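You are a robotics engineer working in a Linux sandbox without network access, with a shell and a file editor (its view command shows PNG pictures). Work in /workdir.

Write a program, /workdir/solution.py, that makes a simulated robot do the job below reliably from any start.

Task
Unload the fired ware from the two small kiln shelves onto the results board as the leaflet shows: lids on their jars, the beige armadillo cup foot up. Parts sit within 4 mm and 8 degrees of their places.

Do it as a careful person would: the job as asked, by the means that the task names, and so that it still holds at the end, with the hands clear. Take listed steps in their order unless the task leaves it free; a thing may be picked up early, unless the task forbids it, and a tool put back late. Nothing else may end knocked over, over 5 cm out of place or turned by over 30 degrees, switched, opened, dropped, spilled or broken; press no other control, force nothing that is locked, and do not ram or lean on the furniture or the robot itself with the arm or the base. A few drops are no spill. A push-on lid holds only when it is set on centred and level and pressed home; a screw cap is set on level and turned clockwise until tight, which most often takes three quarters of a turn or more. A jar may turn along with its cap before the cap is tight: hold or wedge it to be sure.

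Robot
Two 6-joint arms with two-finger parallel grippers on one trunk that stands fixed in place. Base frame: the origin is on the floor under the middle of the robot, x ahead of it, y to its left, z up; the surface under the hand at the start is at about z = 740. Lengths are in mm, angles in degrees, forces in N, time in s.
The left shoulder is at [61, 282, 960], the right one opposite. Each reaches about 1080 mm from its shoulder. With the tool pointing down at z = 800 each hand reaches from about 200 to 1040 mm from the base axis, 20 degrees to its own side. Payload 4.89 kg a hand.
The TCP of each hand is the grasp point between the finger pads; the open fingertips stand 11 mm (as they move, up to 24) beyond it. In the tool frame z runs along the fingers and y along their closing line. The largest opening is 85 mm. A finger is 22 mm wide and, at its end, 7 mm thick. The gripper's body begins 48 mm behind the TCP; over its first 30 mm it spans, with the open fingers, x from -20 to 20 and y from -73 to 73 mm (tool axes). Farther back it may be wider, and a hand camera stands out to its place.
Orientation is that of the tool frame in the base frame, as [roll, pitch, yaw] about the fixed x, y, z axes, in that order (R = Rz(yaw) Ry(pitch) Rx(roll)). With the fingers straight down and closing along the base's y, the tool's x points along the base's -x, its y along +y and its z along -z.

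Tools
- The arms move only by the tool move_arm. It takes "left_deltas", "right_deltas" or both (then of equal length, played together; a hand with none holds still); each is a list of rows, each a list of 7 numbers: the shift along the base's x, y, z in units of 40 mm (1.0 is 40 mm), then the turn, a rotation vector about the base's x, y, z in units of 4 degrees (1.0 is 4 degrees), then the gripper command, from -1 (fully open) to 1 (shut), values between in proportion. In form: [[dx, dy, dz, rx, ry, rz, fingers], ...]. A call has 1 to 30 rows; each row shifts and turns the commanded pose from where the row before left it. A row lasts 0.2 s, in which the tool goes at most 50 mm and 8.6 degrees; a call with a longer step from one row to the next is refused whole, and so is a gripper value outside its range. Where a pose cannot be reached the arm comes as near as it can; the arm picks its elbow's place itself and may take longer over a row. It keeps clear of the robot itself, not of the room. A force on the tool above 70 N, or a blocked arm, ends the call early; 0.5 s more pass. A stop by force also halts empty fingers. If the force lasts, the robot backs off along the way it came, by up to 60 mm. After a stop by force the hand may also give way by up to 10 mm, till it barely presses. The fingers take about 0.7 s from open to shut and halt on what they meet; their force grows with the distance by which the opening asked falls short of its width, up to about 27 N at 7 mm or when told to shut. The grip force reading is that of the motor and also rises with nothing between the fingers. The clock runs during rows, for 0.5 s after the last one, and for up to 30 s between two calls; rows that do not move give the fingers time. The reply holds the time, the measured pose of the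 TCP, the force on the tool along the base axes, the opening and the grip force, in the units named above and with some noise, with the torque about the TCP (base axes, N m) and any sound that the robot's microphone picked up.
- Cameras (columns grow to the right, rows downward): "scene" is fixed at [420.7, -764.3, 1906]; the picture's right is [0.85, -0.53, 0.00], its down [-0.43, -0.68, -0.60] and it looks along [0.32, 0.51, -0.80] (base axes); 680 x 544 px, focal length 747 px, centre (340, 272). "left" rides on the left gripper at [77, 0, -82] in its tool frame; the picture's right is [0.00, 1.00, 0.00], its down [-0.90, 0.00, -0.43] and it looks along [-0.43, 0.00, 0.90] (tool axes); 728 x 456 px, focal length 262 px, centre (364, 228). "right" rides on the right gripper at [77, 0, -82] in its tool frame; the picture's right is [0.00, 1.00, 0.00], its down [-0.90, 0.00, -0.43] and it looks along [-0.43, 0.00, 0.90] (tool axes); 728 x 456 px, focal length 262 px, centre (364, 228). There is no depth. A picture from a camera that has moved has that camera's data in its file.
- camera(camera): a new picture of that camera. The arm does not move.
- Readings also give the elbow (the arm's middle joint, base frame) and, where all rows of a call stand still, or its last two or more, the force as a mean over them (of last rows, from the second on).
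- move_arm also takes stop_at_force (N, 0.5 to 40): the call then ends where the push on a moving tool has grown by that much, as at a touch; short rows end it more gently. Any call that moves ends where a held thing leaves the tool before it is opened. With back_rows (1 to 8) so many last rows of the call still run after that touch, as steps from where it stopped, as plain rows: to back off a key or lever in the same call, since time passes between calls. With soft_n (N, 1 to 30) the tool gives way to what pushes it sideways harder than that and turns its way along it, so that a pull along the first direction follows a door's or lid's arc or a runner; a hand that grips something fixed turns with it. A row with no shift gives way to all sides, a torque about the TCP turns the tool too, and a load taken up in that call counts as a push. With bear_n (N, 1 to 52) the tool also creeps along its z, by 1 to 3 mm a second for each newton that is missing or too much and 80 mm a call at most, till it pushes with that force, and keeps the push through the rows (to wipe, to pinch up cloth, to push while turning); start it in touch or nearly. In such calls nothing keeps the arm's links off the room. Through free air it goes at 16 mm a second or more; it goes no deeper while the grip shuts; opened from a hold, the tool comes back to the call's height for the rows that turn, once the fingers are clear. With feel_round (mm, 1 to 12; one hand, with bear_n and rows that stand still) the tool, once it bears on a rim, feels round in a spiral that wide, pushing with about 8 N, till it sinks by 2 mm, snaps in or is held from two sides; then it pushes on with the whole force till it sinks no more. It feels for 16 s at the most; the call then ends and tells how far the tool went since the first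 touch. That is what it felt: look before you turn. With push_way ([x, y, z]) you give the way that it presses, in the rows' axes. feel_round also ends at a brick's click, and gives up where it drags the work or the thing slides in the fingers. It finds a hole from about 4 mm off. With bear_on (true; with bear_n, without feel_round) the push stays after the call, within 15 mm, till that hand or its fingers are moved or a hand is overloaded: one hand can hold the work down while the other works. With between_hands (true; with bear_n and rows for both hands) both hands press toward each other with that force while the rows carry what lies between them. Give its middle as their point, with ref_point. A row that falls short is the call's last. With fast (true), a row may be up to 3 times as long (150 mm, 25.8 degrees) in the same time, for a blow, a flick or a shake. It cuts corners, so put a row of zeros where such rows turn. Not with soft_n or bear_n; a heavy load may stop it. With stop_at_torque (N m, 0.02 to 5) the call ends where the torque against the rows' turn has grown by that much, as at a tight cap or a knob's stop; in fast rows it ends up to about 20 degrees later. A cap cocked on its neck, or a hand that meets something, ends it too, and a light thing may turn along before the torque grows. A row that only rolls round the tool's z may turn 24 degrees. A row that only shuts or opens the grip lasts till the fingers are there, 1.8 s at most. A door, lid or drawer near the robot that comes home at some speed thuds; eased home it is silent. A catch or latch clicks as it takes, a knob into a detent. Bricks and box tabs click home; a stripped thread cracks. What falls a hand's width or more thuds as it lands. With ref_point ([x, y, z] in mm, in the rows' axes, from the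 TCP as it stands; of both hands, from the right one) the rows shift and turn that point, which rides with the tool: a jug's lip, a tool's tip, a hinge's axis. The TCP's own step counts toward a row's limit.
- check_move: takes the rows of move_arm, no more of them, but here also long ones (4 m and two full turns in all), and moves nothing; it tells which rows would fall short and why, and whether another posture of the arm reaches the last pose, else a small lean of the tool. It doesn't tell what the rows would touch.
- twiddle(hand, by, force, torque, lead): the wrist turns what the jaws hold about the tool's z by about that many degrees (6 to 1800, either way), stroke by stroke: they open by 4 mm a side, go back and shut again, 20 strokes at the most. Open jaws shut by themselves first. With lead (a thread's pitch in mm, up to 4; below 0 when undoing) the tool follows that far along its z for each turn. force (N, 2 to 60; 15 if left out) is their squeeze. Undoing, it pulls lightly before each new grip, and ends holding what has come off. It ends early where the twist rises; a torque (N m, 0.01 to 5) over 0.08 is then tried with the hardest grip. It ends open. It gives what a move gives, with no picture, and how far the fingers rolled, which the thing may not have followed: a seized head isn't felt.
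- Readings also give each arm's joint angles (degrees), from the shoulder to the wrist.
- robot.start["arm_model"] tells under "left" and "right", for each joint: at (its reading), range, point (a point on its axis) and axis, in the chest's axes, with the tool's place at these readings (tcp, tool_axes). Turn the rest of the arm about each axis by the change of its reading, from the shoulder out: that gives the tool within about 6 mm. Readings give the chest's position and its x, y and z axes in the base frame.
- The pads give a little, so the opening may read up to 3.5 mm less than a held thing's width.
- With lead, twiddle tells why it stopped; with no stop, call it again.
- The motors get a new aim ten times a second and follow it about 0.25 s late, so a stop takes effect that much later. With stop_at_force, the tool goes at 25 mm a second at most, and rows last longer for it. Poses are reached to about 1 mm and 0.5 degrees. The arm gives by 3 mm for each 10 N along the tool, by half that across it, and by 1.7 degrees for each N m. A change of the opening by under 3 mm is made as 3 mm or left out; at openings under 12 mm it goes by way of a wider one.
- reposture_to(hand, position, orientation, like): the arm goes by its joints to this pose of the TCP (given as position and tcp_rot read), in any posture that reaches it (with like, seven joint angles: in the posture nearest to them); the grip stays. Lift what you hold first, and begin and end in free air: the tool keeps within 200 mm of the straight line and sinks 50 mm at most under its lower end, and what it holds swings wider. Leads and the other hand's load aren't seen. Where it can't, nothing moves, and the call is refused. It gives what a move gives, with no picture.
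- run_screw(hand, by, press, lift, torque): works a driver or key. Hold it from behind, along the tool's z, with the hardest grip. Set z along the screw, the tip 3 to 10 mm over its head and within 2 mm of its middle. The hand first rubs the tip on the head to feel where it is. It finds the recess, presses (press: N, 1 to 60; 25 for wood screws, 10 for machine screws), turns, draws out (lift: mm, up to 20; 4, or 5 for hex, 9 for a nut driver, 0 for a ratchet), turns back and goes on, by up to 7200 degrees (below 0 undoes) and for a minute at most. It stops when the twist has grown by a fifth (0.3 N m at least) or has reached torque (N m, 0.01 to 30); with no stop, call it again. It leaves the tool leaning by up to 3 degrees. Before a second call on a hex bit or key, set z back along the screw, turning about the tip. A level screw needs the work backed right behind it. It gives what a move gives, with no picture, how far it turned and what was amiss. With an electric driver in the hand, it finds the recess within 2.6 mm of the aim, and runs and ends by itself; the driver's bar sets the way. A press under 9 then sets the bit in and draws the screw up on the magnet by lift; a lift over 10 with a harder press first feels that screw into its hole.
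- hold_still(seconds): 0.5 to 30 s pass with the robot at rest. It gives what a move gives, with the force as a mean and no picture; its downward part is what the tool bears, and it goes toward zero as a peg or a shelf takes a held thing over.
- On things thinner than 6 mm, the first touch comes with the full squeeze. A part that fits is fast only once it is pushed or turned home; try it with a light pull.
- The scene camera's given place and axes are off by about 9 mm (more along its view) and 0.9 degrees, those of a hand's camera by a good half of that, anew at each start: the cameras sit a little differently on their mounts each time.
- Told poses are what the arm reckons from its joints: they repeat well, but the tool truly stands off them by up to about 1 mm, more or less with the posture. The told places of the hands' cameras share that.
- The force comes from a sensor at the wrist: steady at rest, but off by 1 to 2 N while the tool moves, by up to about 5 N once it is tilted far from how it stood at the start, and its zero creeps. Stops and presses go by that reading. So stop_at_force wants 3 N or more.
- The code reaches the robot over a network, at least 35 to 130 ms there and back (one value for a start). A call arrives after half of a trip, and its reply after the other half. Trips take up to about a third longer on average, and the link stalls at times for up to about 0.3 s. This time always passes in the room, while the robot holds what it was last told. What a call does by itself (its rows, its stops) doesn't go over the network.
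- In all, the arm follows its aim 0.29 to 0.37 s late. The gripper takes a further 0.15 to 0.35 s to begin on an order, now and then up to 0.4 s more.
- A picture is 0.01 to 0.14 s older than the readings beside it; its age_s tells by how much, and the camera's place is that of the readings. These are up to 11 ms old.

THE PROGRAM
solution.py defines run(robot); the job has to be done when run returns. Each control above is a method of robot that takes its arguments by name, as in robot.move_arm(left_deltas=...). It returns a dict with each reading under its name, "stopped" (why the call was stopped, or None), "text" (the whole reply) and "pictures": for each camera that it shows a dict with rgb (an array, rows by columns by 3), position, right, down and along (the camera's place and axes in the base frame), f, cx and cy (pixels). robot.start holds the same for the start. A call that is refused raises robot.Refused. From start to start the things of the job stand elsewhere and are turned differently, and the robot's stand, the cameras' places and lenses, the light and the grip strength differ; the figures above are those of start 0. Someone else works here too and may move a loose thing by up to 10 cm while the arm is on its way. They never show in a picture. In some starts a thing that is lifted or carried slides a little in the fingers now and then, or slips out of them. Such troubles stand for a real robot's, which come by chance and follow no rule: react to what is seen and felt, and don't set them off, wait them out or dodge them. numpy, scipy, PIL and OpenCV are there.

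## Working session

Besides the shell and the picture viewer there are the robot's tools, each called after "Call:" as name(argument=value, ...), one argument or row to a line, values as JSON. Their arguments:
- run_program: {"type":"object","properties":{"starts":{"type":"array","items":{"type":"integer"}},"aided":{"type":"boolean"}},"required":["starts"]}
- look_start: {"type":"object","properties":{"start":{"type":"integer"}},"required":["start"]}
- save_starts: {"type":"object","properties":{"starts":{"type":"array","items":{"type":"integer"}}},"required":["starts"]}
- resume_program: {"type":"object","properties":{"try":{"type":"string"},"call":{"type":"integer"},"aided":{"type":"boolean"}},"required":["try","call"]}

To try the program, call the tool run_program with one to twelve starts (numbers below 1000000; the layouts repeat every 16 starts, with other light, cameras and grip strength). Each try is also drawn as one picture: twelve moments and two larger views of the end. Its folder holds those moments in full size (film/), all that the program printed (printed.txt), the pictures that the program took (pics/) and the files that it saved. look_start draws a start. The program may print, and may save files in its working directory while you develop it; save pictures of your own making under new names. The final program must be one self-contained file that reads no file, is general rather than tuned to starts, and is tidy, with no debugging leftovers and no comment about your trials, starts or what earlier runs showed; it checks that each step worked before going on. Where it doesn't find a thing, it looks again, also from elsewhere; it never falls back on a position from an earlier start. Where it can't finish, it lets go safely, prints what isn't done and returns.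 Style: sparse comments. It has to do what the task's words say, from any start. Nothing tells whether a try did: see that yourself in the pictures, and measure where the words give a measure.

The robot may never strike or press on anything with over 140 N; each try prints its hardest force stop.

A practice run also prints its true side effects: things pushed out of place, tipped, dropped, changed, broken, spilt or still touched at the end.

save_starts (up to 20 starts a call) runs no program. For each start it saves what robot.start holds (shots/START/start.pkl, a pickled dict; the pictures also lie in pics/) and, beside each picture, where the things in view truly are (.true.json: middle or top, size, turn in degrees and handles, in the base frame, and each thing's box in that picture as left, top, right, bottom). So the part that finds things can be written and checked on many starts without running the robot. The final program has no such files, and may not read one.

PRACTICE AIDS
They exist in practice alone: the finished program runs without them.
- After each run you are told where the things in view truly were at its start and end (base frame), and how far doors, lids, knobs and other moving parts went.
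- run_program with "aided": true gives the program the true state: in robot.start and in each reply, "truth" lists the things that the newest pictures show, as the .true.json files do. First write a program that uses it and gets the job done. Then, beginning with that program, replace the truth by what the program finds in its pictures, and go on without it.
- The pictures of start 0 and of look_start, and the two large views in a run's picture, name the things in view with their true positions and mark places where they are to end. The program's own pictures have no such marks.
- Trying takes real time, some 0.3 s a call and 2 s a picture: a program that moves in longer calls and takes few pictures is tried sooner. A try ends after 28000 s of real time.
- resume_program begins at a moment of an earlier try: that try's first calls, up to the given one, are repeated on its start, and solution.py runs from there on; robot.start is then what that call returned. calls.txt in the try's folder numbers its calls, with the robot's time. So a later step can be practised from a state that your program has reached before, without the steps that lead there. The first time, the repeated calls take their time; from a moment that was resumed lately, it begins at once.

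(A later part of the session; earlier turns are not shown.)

```bash
cd /workdir && cat src/60_plan.py
```

```text
PLAY = 13.0
BALL = np.array([90 * turn([0, tilt, 0])[:, 2] @ yawed(a) for tilt in (110, 135, 160) for a in range(0, 360, 30)])

# Tool poses in a part's frame that differ only by a turn about the part's axis.
Grasps = namedtuple("Grasps", "lean grip poses cost")


@lru_cache(None)
def grasps_of(shape):
    result = []
    for k, grip in enumerate(shape.grips):
        headings = (90 * k, 90 * k + 180) if shape is PACK else range(0, 360, 6)
        spins = np.zeros((len(headings), 3)), np.array([yawed(heading) for heading in headings])
        for lean in range(-175, 181, 5):
            sin, cos = np.sin(np.radians(lean)), np.cos(np.radians(lean))
            room = grip.height - grip.low if cos > 0 else grip.high - grip.height
            depth, aside = grip.depth, 0.0
            if abs(cos) > 0.5 and room < 20:
                aside = min(5, 14 * abs(sin))
                depth = min(depth, (room - (11 - aside) * abs(sin)) / abs(cos))
            if depth > 1.5:
                axes = attitude(0, lean)
                position = UP * grip.height + axes @ [aside * np.sign(sin * cos), 0, depth - tip_length(grip.width)]
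                result.append(Grasps(lean, grip, compose(spins, (position, axes)), grip.cost + 0.7 * max(0, 4.5 - depth)))
    return result


def slant(grasps):
    return min(abs(grasps.lean), 180 - abs(grasps.lean))


def body_of(hand, tools, cloud):
    housings = posture(hand, tools)[3]
    return np.hstack([apply(tools, cloud), (housings[:, :, None] + BALL).reshape(len(housings), -1, 3)])


def rate(hand, tools, opening, relief, most_lean=70):
    """The cost of tool poses that are reached from above; infinite for those out of reach or in the way of things."""
    stretch, roll, bend, _ = posture(hand, tools)
    stretch = np.maximum(stretch, posture(hand, shifted(tools, UP * np.maximum(930 - tools[0][:, 2:], 20)))[0])
    lean = np.degrees(np.arccos(np.clip(-tools[1][:, 2, 2], -1, 1))) * np.where(tools[1][:, 2, 0] < -0.01, -1, 1)
    cost = (np.maximum(stretch - 775, 0) / 15 + abs(roll + 140 * SIDE[hand]) / 150 + np.maximum(abs(roll) - 155, 0) / 15
            + abs(lean - 15) / 15 + np.clip(-lean / 10, 0, 2) + 3 * np.maximum(0.7 - bend, 0))
    usable = (stretch < 808) & (abs(roll) < 168) & (bend > 0.45) & (abs(lean) <= most_lean)
    cost[~usable] = np.inf
    if usable.any():
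        kept = (relief.lifts(body_of(hand, one_of(tools, usable), gripper_cloud(round(opening)))) <= 0).sum(0)
        cost[usable] += np.array([np.inf, 7, 3, 1.2, 0.4, 0])[kept]
    return cost


# A place to set a part down, with both hands' costs of each grasp there and the cost of going on from it.
Station = namedtuple("Station", "pose bench costs later")
Transfer = namedtuple("Transfer", "cost hand grasp grip")


def costs_at(shape, pose, relief):
    """For a part at this pose, each hand's cost of each grasp."""
    return {hand: [rate(hand, compose(pose, grasps.poses), grasps.grip.width + PLAY, relief)
                   for grasps in grasps_of(shape)] for hand in SIDE}


def best_transfer(shape, start, stations):
    """The cheapest grasp, by its costs at the start, that also serves at one of the stations."""
    best = Transfer(np.inf, None, None, None)
    for hand in SIDE:
        for station in stations:
            for grasps, first, last in zip(grasps_of(shape), start[hand], station.costs[hand]):
                costs = first + (last if shape is PACK else last.min()) + grasps.cost + station.later
                if costs.min() < best.cost:
                    best = Transfer(costs.min(), hand, one_of(grasps.poses, costs.argmin()), grasps.grip)
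    return best


def best_landing(part, target, relief):
    """The cheapest tool pose that has the held part at the target, and its cost."""
    spins = [0] if part.shape is PACK else range(0, 360, 4)
    poses = np.tile(target[0], (len(spins), 1)), np.array([target[1] @ yawed(spin) for spin in spins])
    tools = compose(poses, inverse(part.grip))
    costs = rate(part.arm.hand, tools, part.arm.width + PLAY, relief)
    return one_of(tools, costs.argmin()), costs.min()


Meeting = namedtuple("Meeting", "cost giver grasp grip")


def best_meeting(hand, shape, grip, width, onward, centre, relief):
    """Where the hand that has this grip holds a part out, and how the other takes it from the far end.

    onward has the other hand's cost of going on from each set of grasps.
    """
    giver = cKDTree(apply(inverse(grip), np.vstack([gripper_cloud(round(width + more)) for more in (0, PLAY)])))
    options = []
    for grasps, later in zip(grasps_of(shape), onward):
        if np.isfinite(later) and 20 <= slant(grasps) <= 35:
            clouds = apply(grasps.poses, gripper_cloud(round(grasps.grip.width + PLAY))[::2])
            clear = giver.query(clouds, distance_upper_bound=12)[0].min(1) > 11
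            options.append((grasps, later + grasps.cost + np.where(clear, 0, np.inf)))
    count = len(options[0][1]) if options else 0
    spins = np.zeros((count, 3)), np.array([yawed(360 * k / count) for k in range(count)])
    best = Meeting(np.inf, None, None, None)
    for height, heading, rise in grid([60, 80, 100, 130, 160], [60, 75, 90, 105, 120], [-15, 0, 15]):
        if height / 12 > best.cost or not options:
            break
        toward = -np.sign(grip[1][2, 2]) * SIDE[hand]
        axes = yawed(heading * toward) @ turn([0, 90 + rise, 0])
        pose = centre + UP * height - axes @ shape.middle, axes
        tools = compose(compose(pose, spins), inverse(grip))
        giving = rate(hand, tools, width + PLAY, relief, 85) + height / 12
        for grasps, later in options:
            taking = rate(OTHER[hand], compose(pose, grasps.poses), grasps.grip.width + PLAY, relief, 85)
            costs = giving[:, None] + later + taking[np.add.outer(range(count), range(count)) % count]
            spin, way = np.unravel_index(costs.argmin(), costs.shape)
            if costs[spin, way] < best.cost:
                best = Meeting(costs[spin, way], one_of(tools, spin), one_of(grasps.poses, way), grasps.grip)
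    return best
```

```bash
cd /workdir && cat src/70_job.py; cat dev/rec.py
```

```text
CRUISE = 856.0
DETOUR = 3.0
EMPTY = 6.0
TRIES = 10
# A lid goes on edge first: its tilt, and the shift toward the wall and the height of its skirt's lowest point.
SCOOP = [(15, -5, 13), (15, -4, 6), (15, 0, 4.5), (7.5, 1.6, 4), (0, 1.9, 3.5), (0, 0, 2)]


class Job:
    def __init__(self, robot):
        readings = dict(robot.start)
        self.arms = {hand: Arm(robot, hand, readings) for hand in SIDE}
        self.scene = Scene()

    # Moving about

    def park(self, arm):
        if norm(arm.tool[0] - arm.rest[0]) > 10:
            self.travel(arm, arm.rest)

    def carried(self, arm):
        """Points of what the arm holds, in the tool frame, and how far it may slide down without falling."""
        for part in self.scene.held():
            if part.arm is arm:
                return apply(part.grip, part.shape.hull), min(22, part.shape.height / 2)
        return np.zeros((1, 3)), 0

    def travel(self, arm, end, alone=True):
        """Goes up, across above everything on the way, and down."""
        if alone and end is not arm.rest:
            self.park(self.arms[OTHER[arm.hand]])
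        load, slide = self.carried(arm)
        path = between(arm.hand, arm.aim, end, np.linspace(0, 1, 20 + int(norm(end[0] - arm.aim[0]) / 10)))[0]
        body = np.hstack([body_of(arm.hand, path, gripper_cloud(round(max(arm.width, arm.opening)))),
                          apply(path, load) - slide * UP])
        lifts = CRUISE - body[..., 2].min(1)
        if self.scene.leaflet is not None:
            lifts = np.maximum(lifts, self.scene.relief().lifts(body)[-1])
        height = (path[0][:, 2] + lifts).max()
        arm.go(*[shifted(pose, UP * max(0, height - pose[0][2])) for pose in (arm.aim, end)], end,
               step=36 if slide else 46)

    def view_from(self, arm, tool):
        """A picture from this pose, or from as near to it as the arm reaches."""
        inward = (arm.rest[0] - [300, 0, 0] - tool[0]) * [1, 1, 0]
        while posture(arm.hand, tool)[0] > 795:
            tool = shifted(tool, 10 * inward / norm(inward))
        turns = [moved(tool, np.r_[0, 0, 0, 0, 0, angle], tool[0]) for angle in (0, 10, -10, 20, -20, 30, -30)]
        self.travel(arm, next((pose for pose in turns if abs(posture(arm.hand, pose)[1]) < 166
                               and posture(arm.hand, pose)[0] < 805), tool))
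        return arm.look()

    # Finding things

    def find_board(self):
        for hand, x, y, z in [("right", 700, 150, 1030), ("left", 700, 150, 1030), ("right", 800, 50, 1060),
                              ("left", 620, 50, 1080)]:
            arm = self.arms[hand]
            view = self.view_from(arm, (np.array([x, y * arm.side, z], float), attitude(10 * arm.side, 25)))
            score, pose = find_plate(BOARD, [self.scene.sight(view)], np.array([810, 0, BOARD_TOP]), 220,
                                     np.arange(-135, -44, 2.5))
            note("board found %.2f" % score, pose[0], yaw_of(pose[1]))
            if score > 0.5:
                return pose
        raise Trouble("the results board was not found")

    def set_up(self):
        """Finds the board and sets up both cameras on it."""
        board, views = self.find_board(), {}
        for hand in ("right", "left"):
            arm = self.arms[hand]
            stations = [(-130, 150, 1030, 10, 25), (-40, 20, 920, 0, 25), (-10, 40, 880, 10, 10),
                        (-20, 40, 880, 60, 0), (-40, 40, 900, 120, -15)]
            views[hand] = [self.view_from(arm, (np.array([board[0][0] + x, board[0][1] + y * arm.side, z]),
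                                                attitude(heading * arm.side, lean)))
                           for x, y, z, heading, lean in stations]
        board, mounts = calibrate(board, views)
        note("set up", [round(float(scan(BOARD, board, [(view, view.free)])[0]), 2) for hand in views for view in views[hand]])
        if min(scan(BOARD, board, [(view, view.free)])[0] for hand in views for view in views[hand]) < 0.4:
            raise Trouble("the cameras do not agree on the board")
        self.scene.board = board
        wood = apply(board, grid(np.arange(-190, 191, 10), np.arange(-100, 101, 10), [0]))
        for hand, arm in self.arms.items():
            arm.mount = mounts[hand]
            arm.white = np.median(np.vstack([view.colours(wood, view.free) for view in views[hand]]), 0) / BOARD_COLOUR

    def find_leaflet(self):
        """Finds the leaflet's stand. If it does not show, the hands keep clear of the space behind the board."""
        behind = compose(self.scene.board, (np.array([0, 145, TABLE_TOP - BOARD_TOP]), np.eye(3)))
        for hand, y in (("left", 120), ("left", 0), ("right", -120)):
            view = self.view_from(self.arms[hand], (np.array([720, behind[0][1] + y, 1020]), attitude(0, 65)))
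            score, pose = find_plate(LEAFLET, [(view, view.free)], behind[0] + [80, 0, 0], 180, np.arange(-129, -50, 3))
            note("leaflet %.2f" % score, pose[0], yaw_of(pose[1]))
            if score > 0.55:
                return pose
        return behind

    def look_round(self, arm, point):
        views = [self.view_from(arm, viewpoint(point + UP * 20, heading * arm.side, lean, 310))
                 for heading, lean in ((30, 32), (60, 10), (90, -12))]
        for view in views:
            self.scene.check_others(view)
        return views

    def survey_shelf(self, arm):
        """Finds the shelf on this arm's side and the ware on it."""
        centre = np.array([840, self.scene.board[0][1] + 360 * arm.side, SHELF_TOP])
        for heading, lean in ((20, 25), (60, 10), (0, 35)):
            view = self.view_from(arm, viewpoint(centre, heading * arm.side, lean, 400))
            score, pose = find_plate(SHELF, [self.scene.sight(view)], centre, 170, np.arange(-135, -44, 3))
            note("shelf %.2f" % score, pose[0], yaw_of(pose[1]))
            if score > 0.5:
                views = self.look_round(arm, pose[0])
                pose = fit(SHELF, pose, [(view, view.free) for view in views], [5, 5, 0.01, 0.001, 0.001, 2], (5, 3, 2))
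                self.scene.shelves[arm.hand] = np.r_[pose[0][:2], SHELF_TOP], pose[1]
                self.scene.hunt(apply(pose, grid(np.arange(-99, 100, 3), np.arange(-150, 151, 3), [0])), views)
                return

    def comb(self, place):
        place, spots = np.r_[place[:2], SHELF_TOP], grid(*[np.arange(-168, 169, 3)] * 2, [0])
        views = self.look_round(self.arms["left" if place[1] > self.scene.board[0][1] / 2 else "right"], place)
        self.scene.hunt(place + spots[norm(spots) < 170], views, fallen=True)

    def search(self, part):
        """Looks for a lost part round where it last was, on the shelves, and then all over the table."""
        note("SEARCH", part.name, part.last_pose and part.last_pose[0])
        near = self.scene.board[0] if part.last_pose is None else part.last_pose[0]
        if part.last_pose is not None:
            self.comb(near)
        for arm in sorted(self.arms.values(), key=lambda arm: -arm.side * near[1]):
            if part.pose is None:
                self.survey_shelf(arm)
        places = grid([930, 700], self.scene.board[0][1] + np.arange(-480, 481, 240), [near[2]])
        for place in places[np.argsort(norm(places - near))]:
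            if part.pose is None:
                self.comb(place)
        part.missing = part.pose is None

    def follow_grip(self, part):
        """Looks at how a held part lies in the fingers, and gives the picture."""
        if part.arm.width < EMPTY:
            raise Slip("it has slipped")
        view = part.arm.look()
        pose, score = part.likeness.follow(part.pose, view)
        note("grip %.2f" % score, (apply(pose, part.shape.middle) - part.middle) @ view.tool[1], swing(part.pose[1][:, 2], pose[1][:, 2]) @ view.tool[1])
        if score > 0.35:
            part.grip = compose(inverse(view.tool), pose)
        return view

    def look(self, arm, part):
        """A picture that checks the grip, the board and the ware round this part."""
        view = self.follow_grip(part) if part.arm is arm else arm.look()
        if not self.scene.follow_board(view):
            self.scene.move_board(self.find_board())
            raise Trouble("the board has moved")
        self.scene.check_others(view, part)
        return view

    # Choosing a way

    def benches(self, part, relief, axes):
        """Free places, the roomiest first, on which a part can wait turned like this."""
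        spots = np.vstack([apply(self.scene.board, np.array([[52.0, -80, 0]]))] + [
            apply(pose, grid(np.arange(-60, 61, 30), np.arange(-108, 109, 27), [0])) for pose in self.scene.shelves.values()])
        others = [other.middle for other in self.scene.resting() if other is not part] + [np.zeros(3)]
        room = np.minimum(cKDTree(others).query(spots)[0], 110) - spots[:, 0] / 20
        offset = -axes @ part.shape.middle * [1, 1, 0] - UP * (part.shape.skin @ axes[2]).min()
        poses = []
        for spot in spots[np.argsort(-room)] + offset:
            if all(norm(spot - pose[0]) > 85 for pose in poses):
                if relief.lifts(apply((spot, axes), part.shape.hull))[2] < 8.5:
                    poses.append((spot, axes))
        return poses

    def stations(self, part, relief, ways):
        """The part's own place, and benches on which it is turned in each of these ways."""
        result = [Station(self.scene.goal(part), False, costs_at(part.shape, self.scene.goal(part), relief), 0.0)]
        for axes in ways:
            nearer = list(result)
            for pose in self.benches(part, relief, axes):
                here = costs_at(part.shape, pose, relief)
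                result.append(Station(pose, True, here, best_transfer(part.shape, here, nearer).cost + DETOUR))
        return result

    def route(self, part, *without):
        """The best first grasp for a resting part, and the stations to go on to; None if it is to be handed over."""
        shape, relief, goal = part.shape, self.scene.relief(part, *without), self.scene.goal(part)
        start = costs_at(shape, part.pose, relief)
        lying = min(shape.fallen(), key=lambda pose: abs(pose[1][2, 2]))[1]
        for ways, enough in (([], DETOUR + 2), ([goal[1]], np.inf)):
            stations = self.stations(part, relief, ways)
            way = best_transfer(shape, start, stations)
            if way.cost < enough:
                return way, stations
        if part.pose[1][:, 2] @ goal[1][:, 2] < -0.5:
            slanted = [np.array([0 if 30 <= slant(grasps) <= 35 else np.inf]) for grasps in grasps_of(shape)]
            way = best_transfer(shape, start, [Station(None, True, dict.fromkeys(SIDE, slanted), 0.0)])
            if way.cost < np.inf:
                return way, None
        if any(np.isfinite(costs).any() for hand in SIDE for costs in start[hand]):
            stations = self.stations(part, relief, [goal[1]] + [yawed(a) @ lying for a in range(0, 360, 60)])
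        return best_transfer(shape, start, stations), stations

    def clear_way(self, part):
        """Moves the nearest neighbour that can be moved away from a part and from its place."""
        places = np.array([part.middle, apply(self.scene.goal(part), part.shape.middle)])
        others = [other for other in self.scene.resting() if other is not part and other.name != part.place
                  and norm(places[:1 if self.scene.in_place(other) else 2] - other.middle).min() < 130]
        for other in sorted(others, key=lambda other: norm(places - other.middle).min() - other.shape.height / 2
                            + 100 * self.scene.in_place(other)):
            relief = self.scene.relief(other)
            stations = [Station(pose, True, costs_at(other.shape, pose, relief), 0.0)
                        for pose in self.benches(other, relief, other.pose[1]) if norm(places - pose[0]).min() > 135]
            way = best_transfer(other.shape, costs_at(other.shape, other.pose, relief), stations)
            if way.cost < np.inf:
                note("CLEAR", other.name)
                self.pick(other, way)
                return self.land(other, stations)
        part.tries = TRIES
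        raise Trouble("there is no room to grasp it")

    # Picking and placing

    def pick(self, part, way):
        arm = self.arms[way.hand]
        arm.opening = way.grip.width + PLAY
        tool = compose(part.pose, way.grasp)
        tips = apply(tool, UP * tip_length(arm.opening))[2]
        rise = max(45, apply(part.pose, part.shape.hull)[:, 2].max() + 22 - tips)
        self.travel(arm, shifted(tool, UP * rise))
        pose, score = self.scene.refit(part, self.look(arm, part), 8)
        drift = norm(apply(pose, part.shape.middle) - part.middle)
        note("pick", part.name, "%.2f" % score, pose[0], pose[0] - part.pose[0])
        if score < (0.3 if drift < 3 else FOUND):
            if not level(part.pose):
                part.ruled_out.append(part.middle)
            part.lose()
            raise Trouble("it is not where it was")
        part.rest_at(pose)
        if drift > 5:
            raise Trouble("it has moved")
        tool = compose(pose, way.grasp)
        if drift > 1.5:
            arm.go(shifted(tool, UP * rise))
        touched = arm.feel(tool, force=5)
        if not touched:
            arm.set_fingers(0)
        note("width", touched, arm.width, arm.read("contact_force"))
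        if touched or abs(arm.width - way.grip.width) > 5:
            arm.set_fingers(way.grip.width + PLAY)
            part.lose()
            arm.rise(rise)
            raise Trouble("the fingers touched something on their way down" if touched else "the fingers missed it")
        part.hold_in(arm, way.grip.height)
        part.likeness = Likeness(part.shape, part.pose, arm.look(), way.grip.height)
        arm.rise(20, step=12)

    def hand_over(self, part, stations):
        """The hand that has the part holds it out, and the other takes it from the far end."""
        giver, taker = part.arm, self.arms[OTHER[part.arm.hand]]
        onward = np.min([[costs.min() + station.later for costs in station.costs[taker.hand]] for station in stations], 0)
        for _ in range(3):
            planned = apply(part.grip, part.shape.middle)
            meeting = best_meeting(giver.hand, part.shape, part.grip, giver.width, onward,
                                   apply(self.scene.board, np.array([0.0, -60, 0])), self.scene.relief())
            if meeting.giver is None:
                raise Trouble("there is no room to turn it over")
            note("meeting %.1f" % meeting.cost, meeting.giver[0], meeting.giver[1][:, 2])
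            self.travel(giver, meeting.giver)
            self.follow_grip(part)
            if norm(apply(part.grip, part.shape.middle) - planned) < 3:
                break
        taker.opening = meeting.grip.width + PLAY

        def taking(back):
            return compose(part.pose, compose(meeting.grasp, (-back * UP, np.eye(3))))

        self.travel(taker, taking(75), alone=False)
        self.follow_grip(part)
        touched = taker.feel(taking(40), taking(0), force=6)
        if not touched:
            taker.set_fingers(0)
        note("taken", touched, taker.width, taker.read("contact_force"), giver.read("contact_force"))
        taken = not touched and abs(taker.width - meeting.grip.width) < 5
        leaver = giver if taken else taker
        if taken:
            part.hold_in(taker, meeting.grip.height)
        leaver.set_fingers(max(leaver.width, meeting.grip.width * (not taken)) + PLAY)
        leaver.go(compose(leaver.aim, (-75 * UP, np.eye(3))))
        self.park(leaver)
        if not taken:
            raise Trouble("the other hand missed it")
        part.likeness = Likeness(part.shape, part.pose, taker.look(), meeting.grip.height)

    def scoop(self, lid, tool, relief):
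        """Tool poses that dip one edge of the lid into its jar, slide it to the wall and level it."""
        ways = []
        for side in (1, -1):
            toward = side * np.cross(tool[1][:, 1], UP)
            edge = compose(tool, lid.grip)[0] + SKIRT_RADIUS * toward
            ways.append([moved(tool, np.r_[shift * toward + height * UP, tilt * np.cross(UP, toward)], edge)
                         for tilt, shift, height in SCOOP])
        return min(ways, key=lambda way: rate(lid.arm.hand, stacked(way[2:3]), lid.arm.width, relief)[0])

    def find_mouth(self, jar, view):
        if jar.rests is not None:
            pose, score = self.scene.refit(jar, view, 4)
            note("jar %.2f" % score, pose[0], pose[0] - jar.pose[0])
            if score > 0.3:
                return jar.rest_at(pose)
            jar.lose()
        raise Trouble("its jar is not in its place")

    def land(self, part, stations):
        """Sets a held part down on the best of these stations."""
        relief = self.scene.relief()
        options = [(*best_landing(part, station.pose, relief), station) for station in stations]
        tool, cost, station = min(options, key=lambda option: option[1] + option[2].later, default=(None, np.inf, None))
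        if np.isinf(cost) or np.isinf(station.later):
            raise Trouble("it cannot be set down as it is held")
        note("landing", part.name, station.pose[0] if station.bench else "goal", "%.1f" % cost)
        self.set_down(part, tool, station.pose if station.bench else None)

    def set_down(self, part, tool, bench):
        """Sets a held part on a bench, or else on its place, with the tool about at this pose."""
        arm, scene = part.arm, self.scene
        entry = PEG_HEIGHT if bench or part.shape is RING else RECESS_DEPTH
        on_jar = part.shape is LID and not bench

        def aim(rise):
            if on_jar and scene.parts[part.place].rests is None:
                raise Trouble("its jar is not in its place")
            target, held = bench or scene.goal(part), compose(tool, part.grip)
            axes = target[1] if part.shape is PACK else turn(swing(held[1][:, 2], target[1][:, 2])) @ held[1]
            return compose((target[0] + UP * rise, axes), inverse(part.grip))

        load, slide = self.carried(arm)
        high = max(CRUISE + slide - apply(tool, load)[:, 2].min(), entry + 30)
        if on_jar:
            self.travel(arm, shifted(aim(high), 50 * np.cross(tool[1][:, 1], UP)))
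            self.find_mouth(scene.parts[part.place], self.look(arm, part))
        self.travel(arm, aim(high))
        self.look(arm, part)
        for _ in range(2):
            for _ in range(3):
                relief = scene.relief()
                if not bench and np.isinf(rate(arm.hand, stacked([aim(1.5)]), arm.width + PLAY - 4, relief)[0]):
                    raise Trouble("it has shifted too far in the fingers")
                arm.go(aim(entry + 8), step=20)
                self.look(arm, part)
                if norm(aim(entry + 8)[0] - arm.aim[0]) < 2.5:
                    break
            way = self.scoop(part, aim(0), relief) if on_jar else [aim(entry + 4)]
            touched = arm.feel(*way, aim(-15 if bench else -4), force=4)
            gap = arm.tool[0][2] - aim(0)[0][2]
            note("down", touched, "gap %.1f" % gap, arm.read("contact_force"), arm.width)
            if arm.width < EMPTY:
                raise Slip("it has slipped")
            if gap < 3.5 or bench:
                return self.let_go(part, compose(aim(0), part.grip))
            arm.rise(8)
        raise Trouble("it does not go home")

    def let_go(self, part, pose):
        """Opens the fingers, lifts them clear and looks at how the part has come to rest."""
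        arm = part.arm
        arm.set_fingers(arm.width + PLAY)
        part.rest_at(pose)
        arm.rise(55)
        view = self.look(arm, part)
        seen, score = self.scene.refit(part, view, 4, [3, 3, 2, 3, 3, 3])
        note("placed", part.name, "%.2f" % score, apply(seen, part.shape.middle) - part.middle, "tilt %.1f" % angle_between(seen[1][:, 2], pose[1][:, 2]))
        if score < 0.35 or angle_between(seen[1][:, 2], pose[1][:, 2]) > 7:
            part.lose()
        else:
            part.rest_at(self.scene.refit(part, view, 4)[0])

    def leave(self, part):
        """Gives up a part that has slipped, unless the fingers have caught it again in the air."""
        arm = part.arm
        arm.set_fingers(0)
        note("after slip", arm.width, arm.tool[0])
        if arm.width > EMPTY:
            if not arm.feel(shifted(arm.aim, -8 * UP), force=3):
                return
            arm.set_fingers(arm.width + PLAY)
        part.lose()
        arm.rise(55)
        arm.opening = 85.0

    def put_aside(self, part):
        """Empties the hand onto a bench: upright or foot up if it can be, else turned as it is."""
        relief = self.scene.relief()
        ways = (self.scene.board[1], 0), (turn([180, 0, 0]), 5), (part.pose[1], 20)
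        self.land(part, [Station(pose, True, None, later) for axes, later in ways
                         for pose in self.benches(part, relief, axes)])

    # The job

    def advance(self, part):
        """Brings a part to its place, or to a bench on the way there."""
        for other in self.scene.lost():
            if other.pose is None and not other.missing:
                self.search(other)
        if part.pose is None or (part.shape is LID and not self.scene.in_place(self.scene.parts[part.place])):
            part.tries = TRIES
        elif part is self.due():
            way, stations = self.route(part)
            note("way", part.name, way.hand, "%.1f" % way.cost, stations and len(stations))
            if np.isinf(way.cost) or self.scene.blocked(part):
                return self.clear_way(part)
            self.pick(part, way)
            if stations is None:
                stations = self.stations(part, self.scene.relief(), [self.scene.goal(part)[1]])
                self.hand_over(part, stations)
            self.land(part, stations)

    def undone(self):
        return [part for part in self.scene.parts.values() if not self.scene.in_place(part)]

    def due(self):
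        """The part in a hand, or else the first in the leaflet's order that is still to be tried."""
        return next(iter(self.scene.held() + [part for part in self.undone() if part.tries < TRIES]), None)

    def work(self):
        slipped = False
        while part := self.due():
            note("=====", part.name, self.arms["left"].readings["t"])
            try:
                if part.arm is None:
                    self.advance(part)
                elif slipped or part.arm.width < EMPTY:
                    self.leave(part)
                else:
                    self.put_aside(part)
                slipped = False
            except Trouble as trouble:
                note("TROUBLE", str(trouble))
                print(f"{part.name}: {trouble}")
                slipped = isinstance(trouble, Slip)
            part.tries += 1
            if part.arm and part.tries > TRIES + 4:
                raise Trouble(f"the {part.name} cannot be set down")

    def review(self):
        for arm in self.arms.values():
            half = self.scene.board[0] + [0, 100 * arm.side, 30]
            self.scene.check_others(self.view_from(arm, viewpoint(half, 20 * arm.side, 15, 260)))

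    def survey(self):
        self.park(self.arms["left"])
        self.set_up()
        self.scene.leaflet = self.find_leaflet()
        for hand in ("left", "right"):
            self.survey_shelf(self.arms[hand])

    def do(self):
        self.survey()
        for _ in range(2):
            for part in self.undone():
                part.tries, part.missing = 0, False
            if self.undone():
                self.work()
                self.review()
        for arm in self.arms.values():
            self.park(arm)


def run(robot):
    job = Job(robot)
    try:
        job.do()
    except Trouble as trouble:
        print("Stopped:", trouble)
    print("Not done:", [part.name for part in job.undone()])


_run = run


def run(robot):
    import pickle, traceback, time
    log = []

    def slim(r):
        r = dict(r)
        if r.get('pictures'):
            r['pictures'] = {c: {**p, 'rgb': cv2.imencode('.png', p['rgb'])[1]} for c, p in r['pictures'].items()}
        return r

    class Rec:
        start, Refused = robot.start, robot.Refused

        def __getattr__(self, name):
            def call(**kw):
                if len(log) > 700 or time.time() - t0 > 1700:
                    raise RuntimeError('dev cap')
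                r = getattr(robot, name)(**kw)
                log.append((name, kw, slim(r)))
                if name == 'camera':
                    note('  [%d pic %s]' % (len(log), kw['camera']))
                else:
                    extra = [l for l in r.get('text', '').splitlines() if not __import__('re').match(
                        r'(left_|right_|t:|chest|(left|right) joints allow|hardest press)', l) and 'force on the tool changed' not in l]
                    if extra:
                        note('  [%d TEXT %s]' % (len(log), extra))
                        print('  [%d %s]' % (len(log), str(extra)[:260]))
                return r
            return call
    np.set_printoptions(suppress=True)
    t0 = time.time()
    try:
        _run(Rec())
    except Exception:
        traceback.print_exc(file=__import__('sys').stdout)
    print('calls', len(log), 'real', round(time.time() - t0))
    pickle.dump((slim(robot.start), log), open('log.pkl', 'wb'))
    open('notes.txt', 'w').write('\n'.join(NOTES) + '\n')
```

```bash
cd /workdir && ls dev tmp runs && cat dev/lib.py && cat dev/replay.py && cat dev/final.py && cat dev/slides.py
```

```text
dev:
ba.py
bench.py
bench_make.py
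build.sh
ed.py
events.py
final.py
held.py
held2.py
held_bench.py
held_make.py
held_make2.py
lib.py
mini.py
rec.py
refine.py
refine2.py
replay.py
scenes.py
slides.py
test_leaf.py
test_lid.py
util.py

runs:
002_start0
003_start0
004_start0
005_start0
006_start1
006_start10
006_start11
006_start12
006_start2
006_start3
006_start4
006_start5
006_start6
006_start7
006_start8
006_start9
007_start0
008_start0
009_start1
009_start2
009_start3
009_start4
010_start10
010_start5
010_start6
010_start7
010_start8
010_start9
011_start2
011_start5
011_start6
011_start8
012_start16
012_start17
012_start18
012_start19
012_start20
012_start21
012_start22
012_start23
012_start27
012_start28
012_start29
012_start8
013_start1
013_start14
013_start7

tmp:
a.py
a1.py
a10.py
a11.py
a2.py
a3.py
a4.py
a5.py
a6.py
a7.py
a8.py
a9.py
b1.py
b2.py
b3.py
ba_cam.pkl
ba_tcp.pkl
bench.pkl
cal006.pkl
h1.py
h2.py
h3.py
h4.py
held.pkl
held_012_start16.pkl
held_012_start17.pkl
held_012_start18.pkl
held_012_start19.pkl
held_012_start20.pkl
held_012_start21.pkl
held_012_start22.pkl
held_012_start23.pkl
held_012_start27.pkl
held_012_start28.pkl
held_012_start29.pkl
held_012_start8.pkl
jarcases.pkl
l.png
leaf1.png
leaf10.png
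leaf7.png
leaf8.png
m.png
m2.png
p10.png
p11.png
p12.png
p13.png
p9.png
parts006.pkl
sc0.png
sc1.png
sc2.png
sc3.png
scenes.pkl
shelf006.pkl
src_v1
t1.py
t10.py
t11.py
t12.py
t13.py
t2.py
t3.py
t4.py
t5.py
t6.py
t7.py
t8.py
t9.py
v.py
import glob,pickle,sys,time,json
for f in sorted(glob.glob('/workdir/src/*.py')): exec(compile(open(f).read(),f,'exec'))
np.set_printoptions(suppress=True,precision=2,linewidth=200)
Q=pickle.load(open('/workdir/tmp/ba_tcp.pkl','rb'))
MOUNT0={h:compose(CAMERA,(Q[h][:3],turn(Q[h][3:]))) for h in SIDE}
def toolof(p,h=None):
    h=h or p['cam']; return np.array(p['read'][h+'_position']),Rotation.from_euler('xyz',p['read'][h+'_tcp_rot'],degrees=True).as_matrix()
def mkview(p,mount=None): return View(p,toolof(p),mount or MOUNT0[p['cam']],p['read'][p['cam']+'_gripper_width'])
def crop(v,centre,half,sc,marks=(),mask=None,gamma=.7):
    c=np.round(v.project(np.array(centre,float))).astype(int)
    A=np.float32([[sc,0,(half-c[0])*sc],[0,sc,(half-c[1])*sc]])
    im=cv2.warpAffine((255*(v.rgb/255)**gamma).astype('u1'),A,(int(2*half*sc),int(2*half*sc)),flags=cv2.INTER_CUBIC)
    if mask is not None:
        m=cv2.warpAffine(mask,A,im.shape[:2],flags=cv2.INTER_NEAREST); im[m==0,2]=np.minimum(255,im[m==0,2].astype(int)+60)
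    for pts,col in marks:
        for u in v.project(pts): cv2.circle(im,tuple(np.round((u+half-c)*sc*16).astype(int).clip(-1e6,1e6).astype(int).tolist()),18,col,-1,cv2.LINE_AA,4)
    return im
def sheet(ims,n,name='m'):
    ims=list(ims); 
    while len(ims)%n: ims.append(ims[0]*0)
    cv2.imwrite(f'/workdir/tmp/{name}.png',np.vstack([np.hstack(ims[i:i+n]) for i in range(0,len(ims),n)])[...,::-1])
NAMES={'spice jar':['blue jar','black jar','amber jar'],'spice jar lid':['blue lid','black lid','amber lid'],'posy vase':['white vase','teal vase'],'armadillo cup':['green cup','rust cup','red cup','beige cup'],'draw ring':['cream ring','yellow ring','orange ring']}
KIND={'jar':JAR,'lid':LID,'vase':VASE,'cup':CUP,'ring':RING,'pack':PACK}
LAYOUT={'left':{'blue jar':(66,110),'white vase':(-66,110),'dark ring':(0,71),'black lid':(66,24),'rust cup':(-66,24),'yellow ring':(0,-29),'red cup':(66,-72),'amber lid':(-66,-72)},
'right':{'black jar':(-66,116),'amber jar':(66,116),'teal vase':(0,71),'beige cup':(-66,22),'blue lid':(66,20),'orange ring':(0,-28),'green cup':(-66,-70),'cream ring':(66,-70),'cone pack':(0,-125)}}
def loadlog(d):
    st,log=pickle.load(open(f'/workdir/runs/{d}/log.pkl','rb'))
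    return st,log
def unslim(r):
    r=dict(r)
    if r.get('pictures'): r['pictures']={c:{**p,'rgb':cv2.imdecode(p['rgb'],1)} for c,p in r['pictures'].items()}
    return r
def pic(log,n):
    return list(unslim(log[n-1][2])['pictures'].values())[0]['rgb']

def note(*a): print(*[np.round(x,1) if isinstance(x,np.ndarray) else x for x in a])
exec(open('/workdir/dev/lib.py').read())
class End(Exception): pass
class Replay:
    class Refused(Exception): pass
    def __init__(s,d,upto=None):
        st,s.log=loadlog(d); s.start=unslim(st); s.n=0; s.upto=upto or len(s.log)
    def __getattr__(s,name):
        def call(**kw):
            if s.n>=s.upto: raise End
            nm,k,r=s.log[s.n]; s.n+=1
            assert nm==name,(s.n,nm,name)
            if name=='camera': note('  [%d pic]'%s.n)
            return unslim(r)
        return call
def replay(d,upto=None,quiet=True):
    global note
    keep=note
    if quiet: note=lambda *a:None
    R=Replay(d,upto); job=Job(R)
    try: job.do()
    except End: pass
    finally: note=keep
    return job,R
def calib(d):
    "mounts and whites of a logged run, cached"
    import os
    f=f'/workdir/runs/{d}/calib.pkl'
    if not os.path.exists(f):
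        job,R=replay(d,25); pickle.dump(({h:(a.mount,a.white) for h,a in job.arms.items()},job.scene.board),open(f,'wb'))
    return pickle.load(open(f,'rb'))
def viewat(d,log,n):
    h=log[n-1][1]['camera']; r=[x[2] for x in log[:n] if x[0]!='camera'][-1]; m,w=calib(d)[0][h]
    tool=np.array(r[h+'_position']),Rotation.from_euler('xyz',r[h+'_tcp_rot'],degrees=True).as_matrix()
    return View(unslim(log[n-1][2])['pictures'][h],tool,m,r[h+'_gripper_width'],w)
def overlay(v,shape,poses,half=110,sc=3,mask=None):
    cols=[(255,0,0),(0,255,0),(0,255,255)]
    return crop(v,apply(poses[0],shape.middle),half,sc,[(edges_at(shape,p,v)[0],c) for p,c in zip(poses,cols)],mask)
exec(open('/workdir/dev/replay.py').read())
TN={'jar':'spice jar','lid':'spice jar lid','vase':'posy vase','cup':'armadillo cup','ring':'draw ring','pack':'slumped cone pat'}
import re,os
for d in sys.argv[1:]:
    st,log=loadlog(d); board=calib(d)[1]
    f=f'runs/{d}/notes.txt'; f=f if os.path.exists(f) else f'runs/{d}/printed.txt'
    out=[]
    for l in open(f).read().splitlines():
        if l.startswith('====='): name=' '.join(l.split()[1:3]); prev=None
        m=re.match(r'\s*\[(\d+) pic (\w+)',l)
        if m: prev=n if 'n' in dir() else None; n=int(m[1]); h=m[2]
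        if l.startswith('placed'):
            w=[w for w in WARE if w[0]==name][0]; pl=w[3] if not isinstance(w[3],str) else [x for x in WARE if x[0]==w[3]][0][3]
            g=apply(board,np.array(pl,float)); head=yawed(yaw_of(viewat(d,log,n).tool[1])); e=[]
            for k in (prev,n):
                C=[t for t in log[k-1][2]['truth'] if t['name']==TN[name.split()[1]] and norm((t['centre']-g)[:2])<12]
                e.append(((C[0]['centre']-g)@head)[:2].round(1).tolist() if C else None)
            if e[1]: out.append(f'{name} {e[0]}>{e[1]}')
    print(d,'; '.join(out))
exec(open('/workdir/dev/replay.py').read())
import re
TN={'jar':'spice jar','lid':'spice jar lid','vase':'posy vase','cup':'armadillo cup','ring':'draw ring','pack':'slumped cone pat'}
for d in sys.argv[1:]:
    st,log=loadlog(d); L=open(f'runs/{d}/notes.txt').read().splitlines()
    ref=None; n=0
    def loc(n,name):
        h=log[n-1][1]['camera']; r=[x[2] for x in log[:n] if x[0]!='camera'][-1]
        tool=np.array(r[h+'_position']),Rotation.from_euler('xyz',r[h+'_tcp_rot'],degrees=True).as_matrix()
        C=[t for t in log[n-1][2].get('truth',[]) if t['name']==TN[name.split()[1]] and norm(t['centre']-tool[0])<80]
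        if not C: return None
        t=min(C,key=lambda t:norm(t['centre']-tool[0])); return apply(inverse(tool),np.array(t['centre'])),t['tilt'],r[h+'_gripper_width'],h
    for i,l in enumerate(L):
        if l.startswith('====='): name=' '.join(l.split()[1:3])
        m=re.match(r'\s*\[(\d+) pic (\w+)',l)
        if m:
            n=int(m[1])
            if L[i-1].startswith(('width','taken')): ref=loc(n,name); acc=np.zeros(3); shown=np.zeros(3)
        if l.startswith('grip'):
            v=np.array([float(x) for x in re.findall(r'-?\d+\.\d*',l)]); acc=acc+v[1:4]*(v[0]>.35); c=loc(n,name)
            true=c[0]-ref[0] if c and ref and c[3]==ref[3] else None
            if (true is not None and (norm(true-acc)>1.8 or norm(true-shown)>2)) or norm(v[1:4])>1.5 or v[0]<.42:
                print(d[4:],n,name,l,'| true',None if true is None else true.round(1),c and c[1:3])
            if true is not None: shown=true
```

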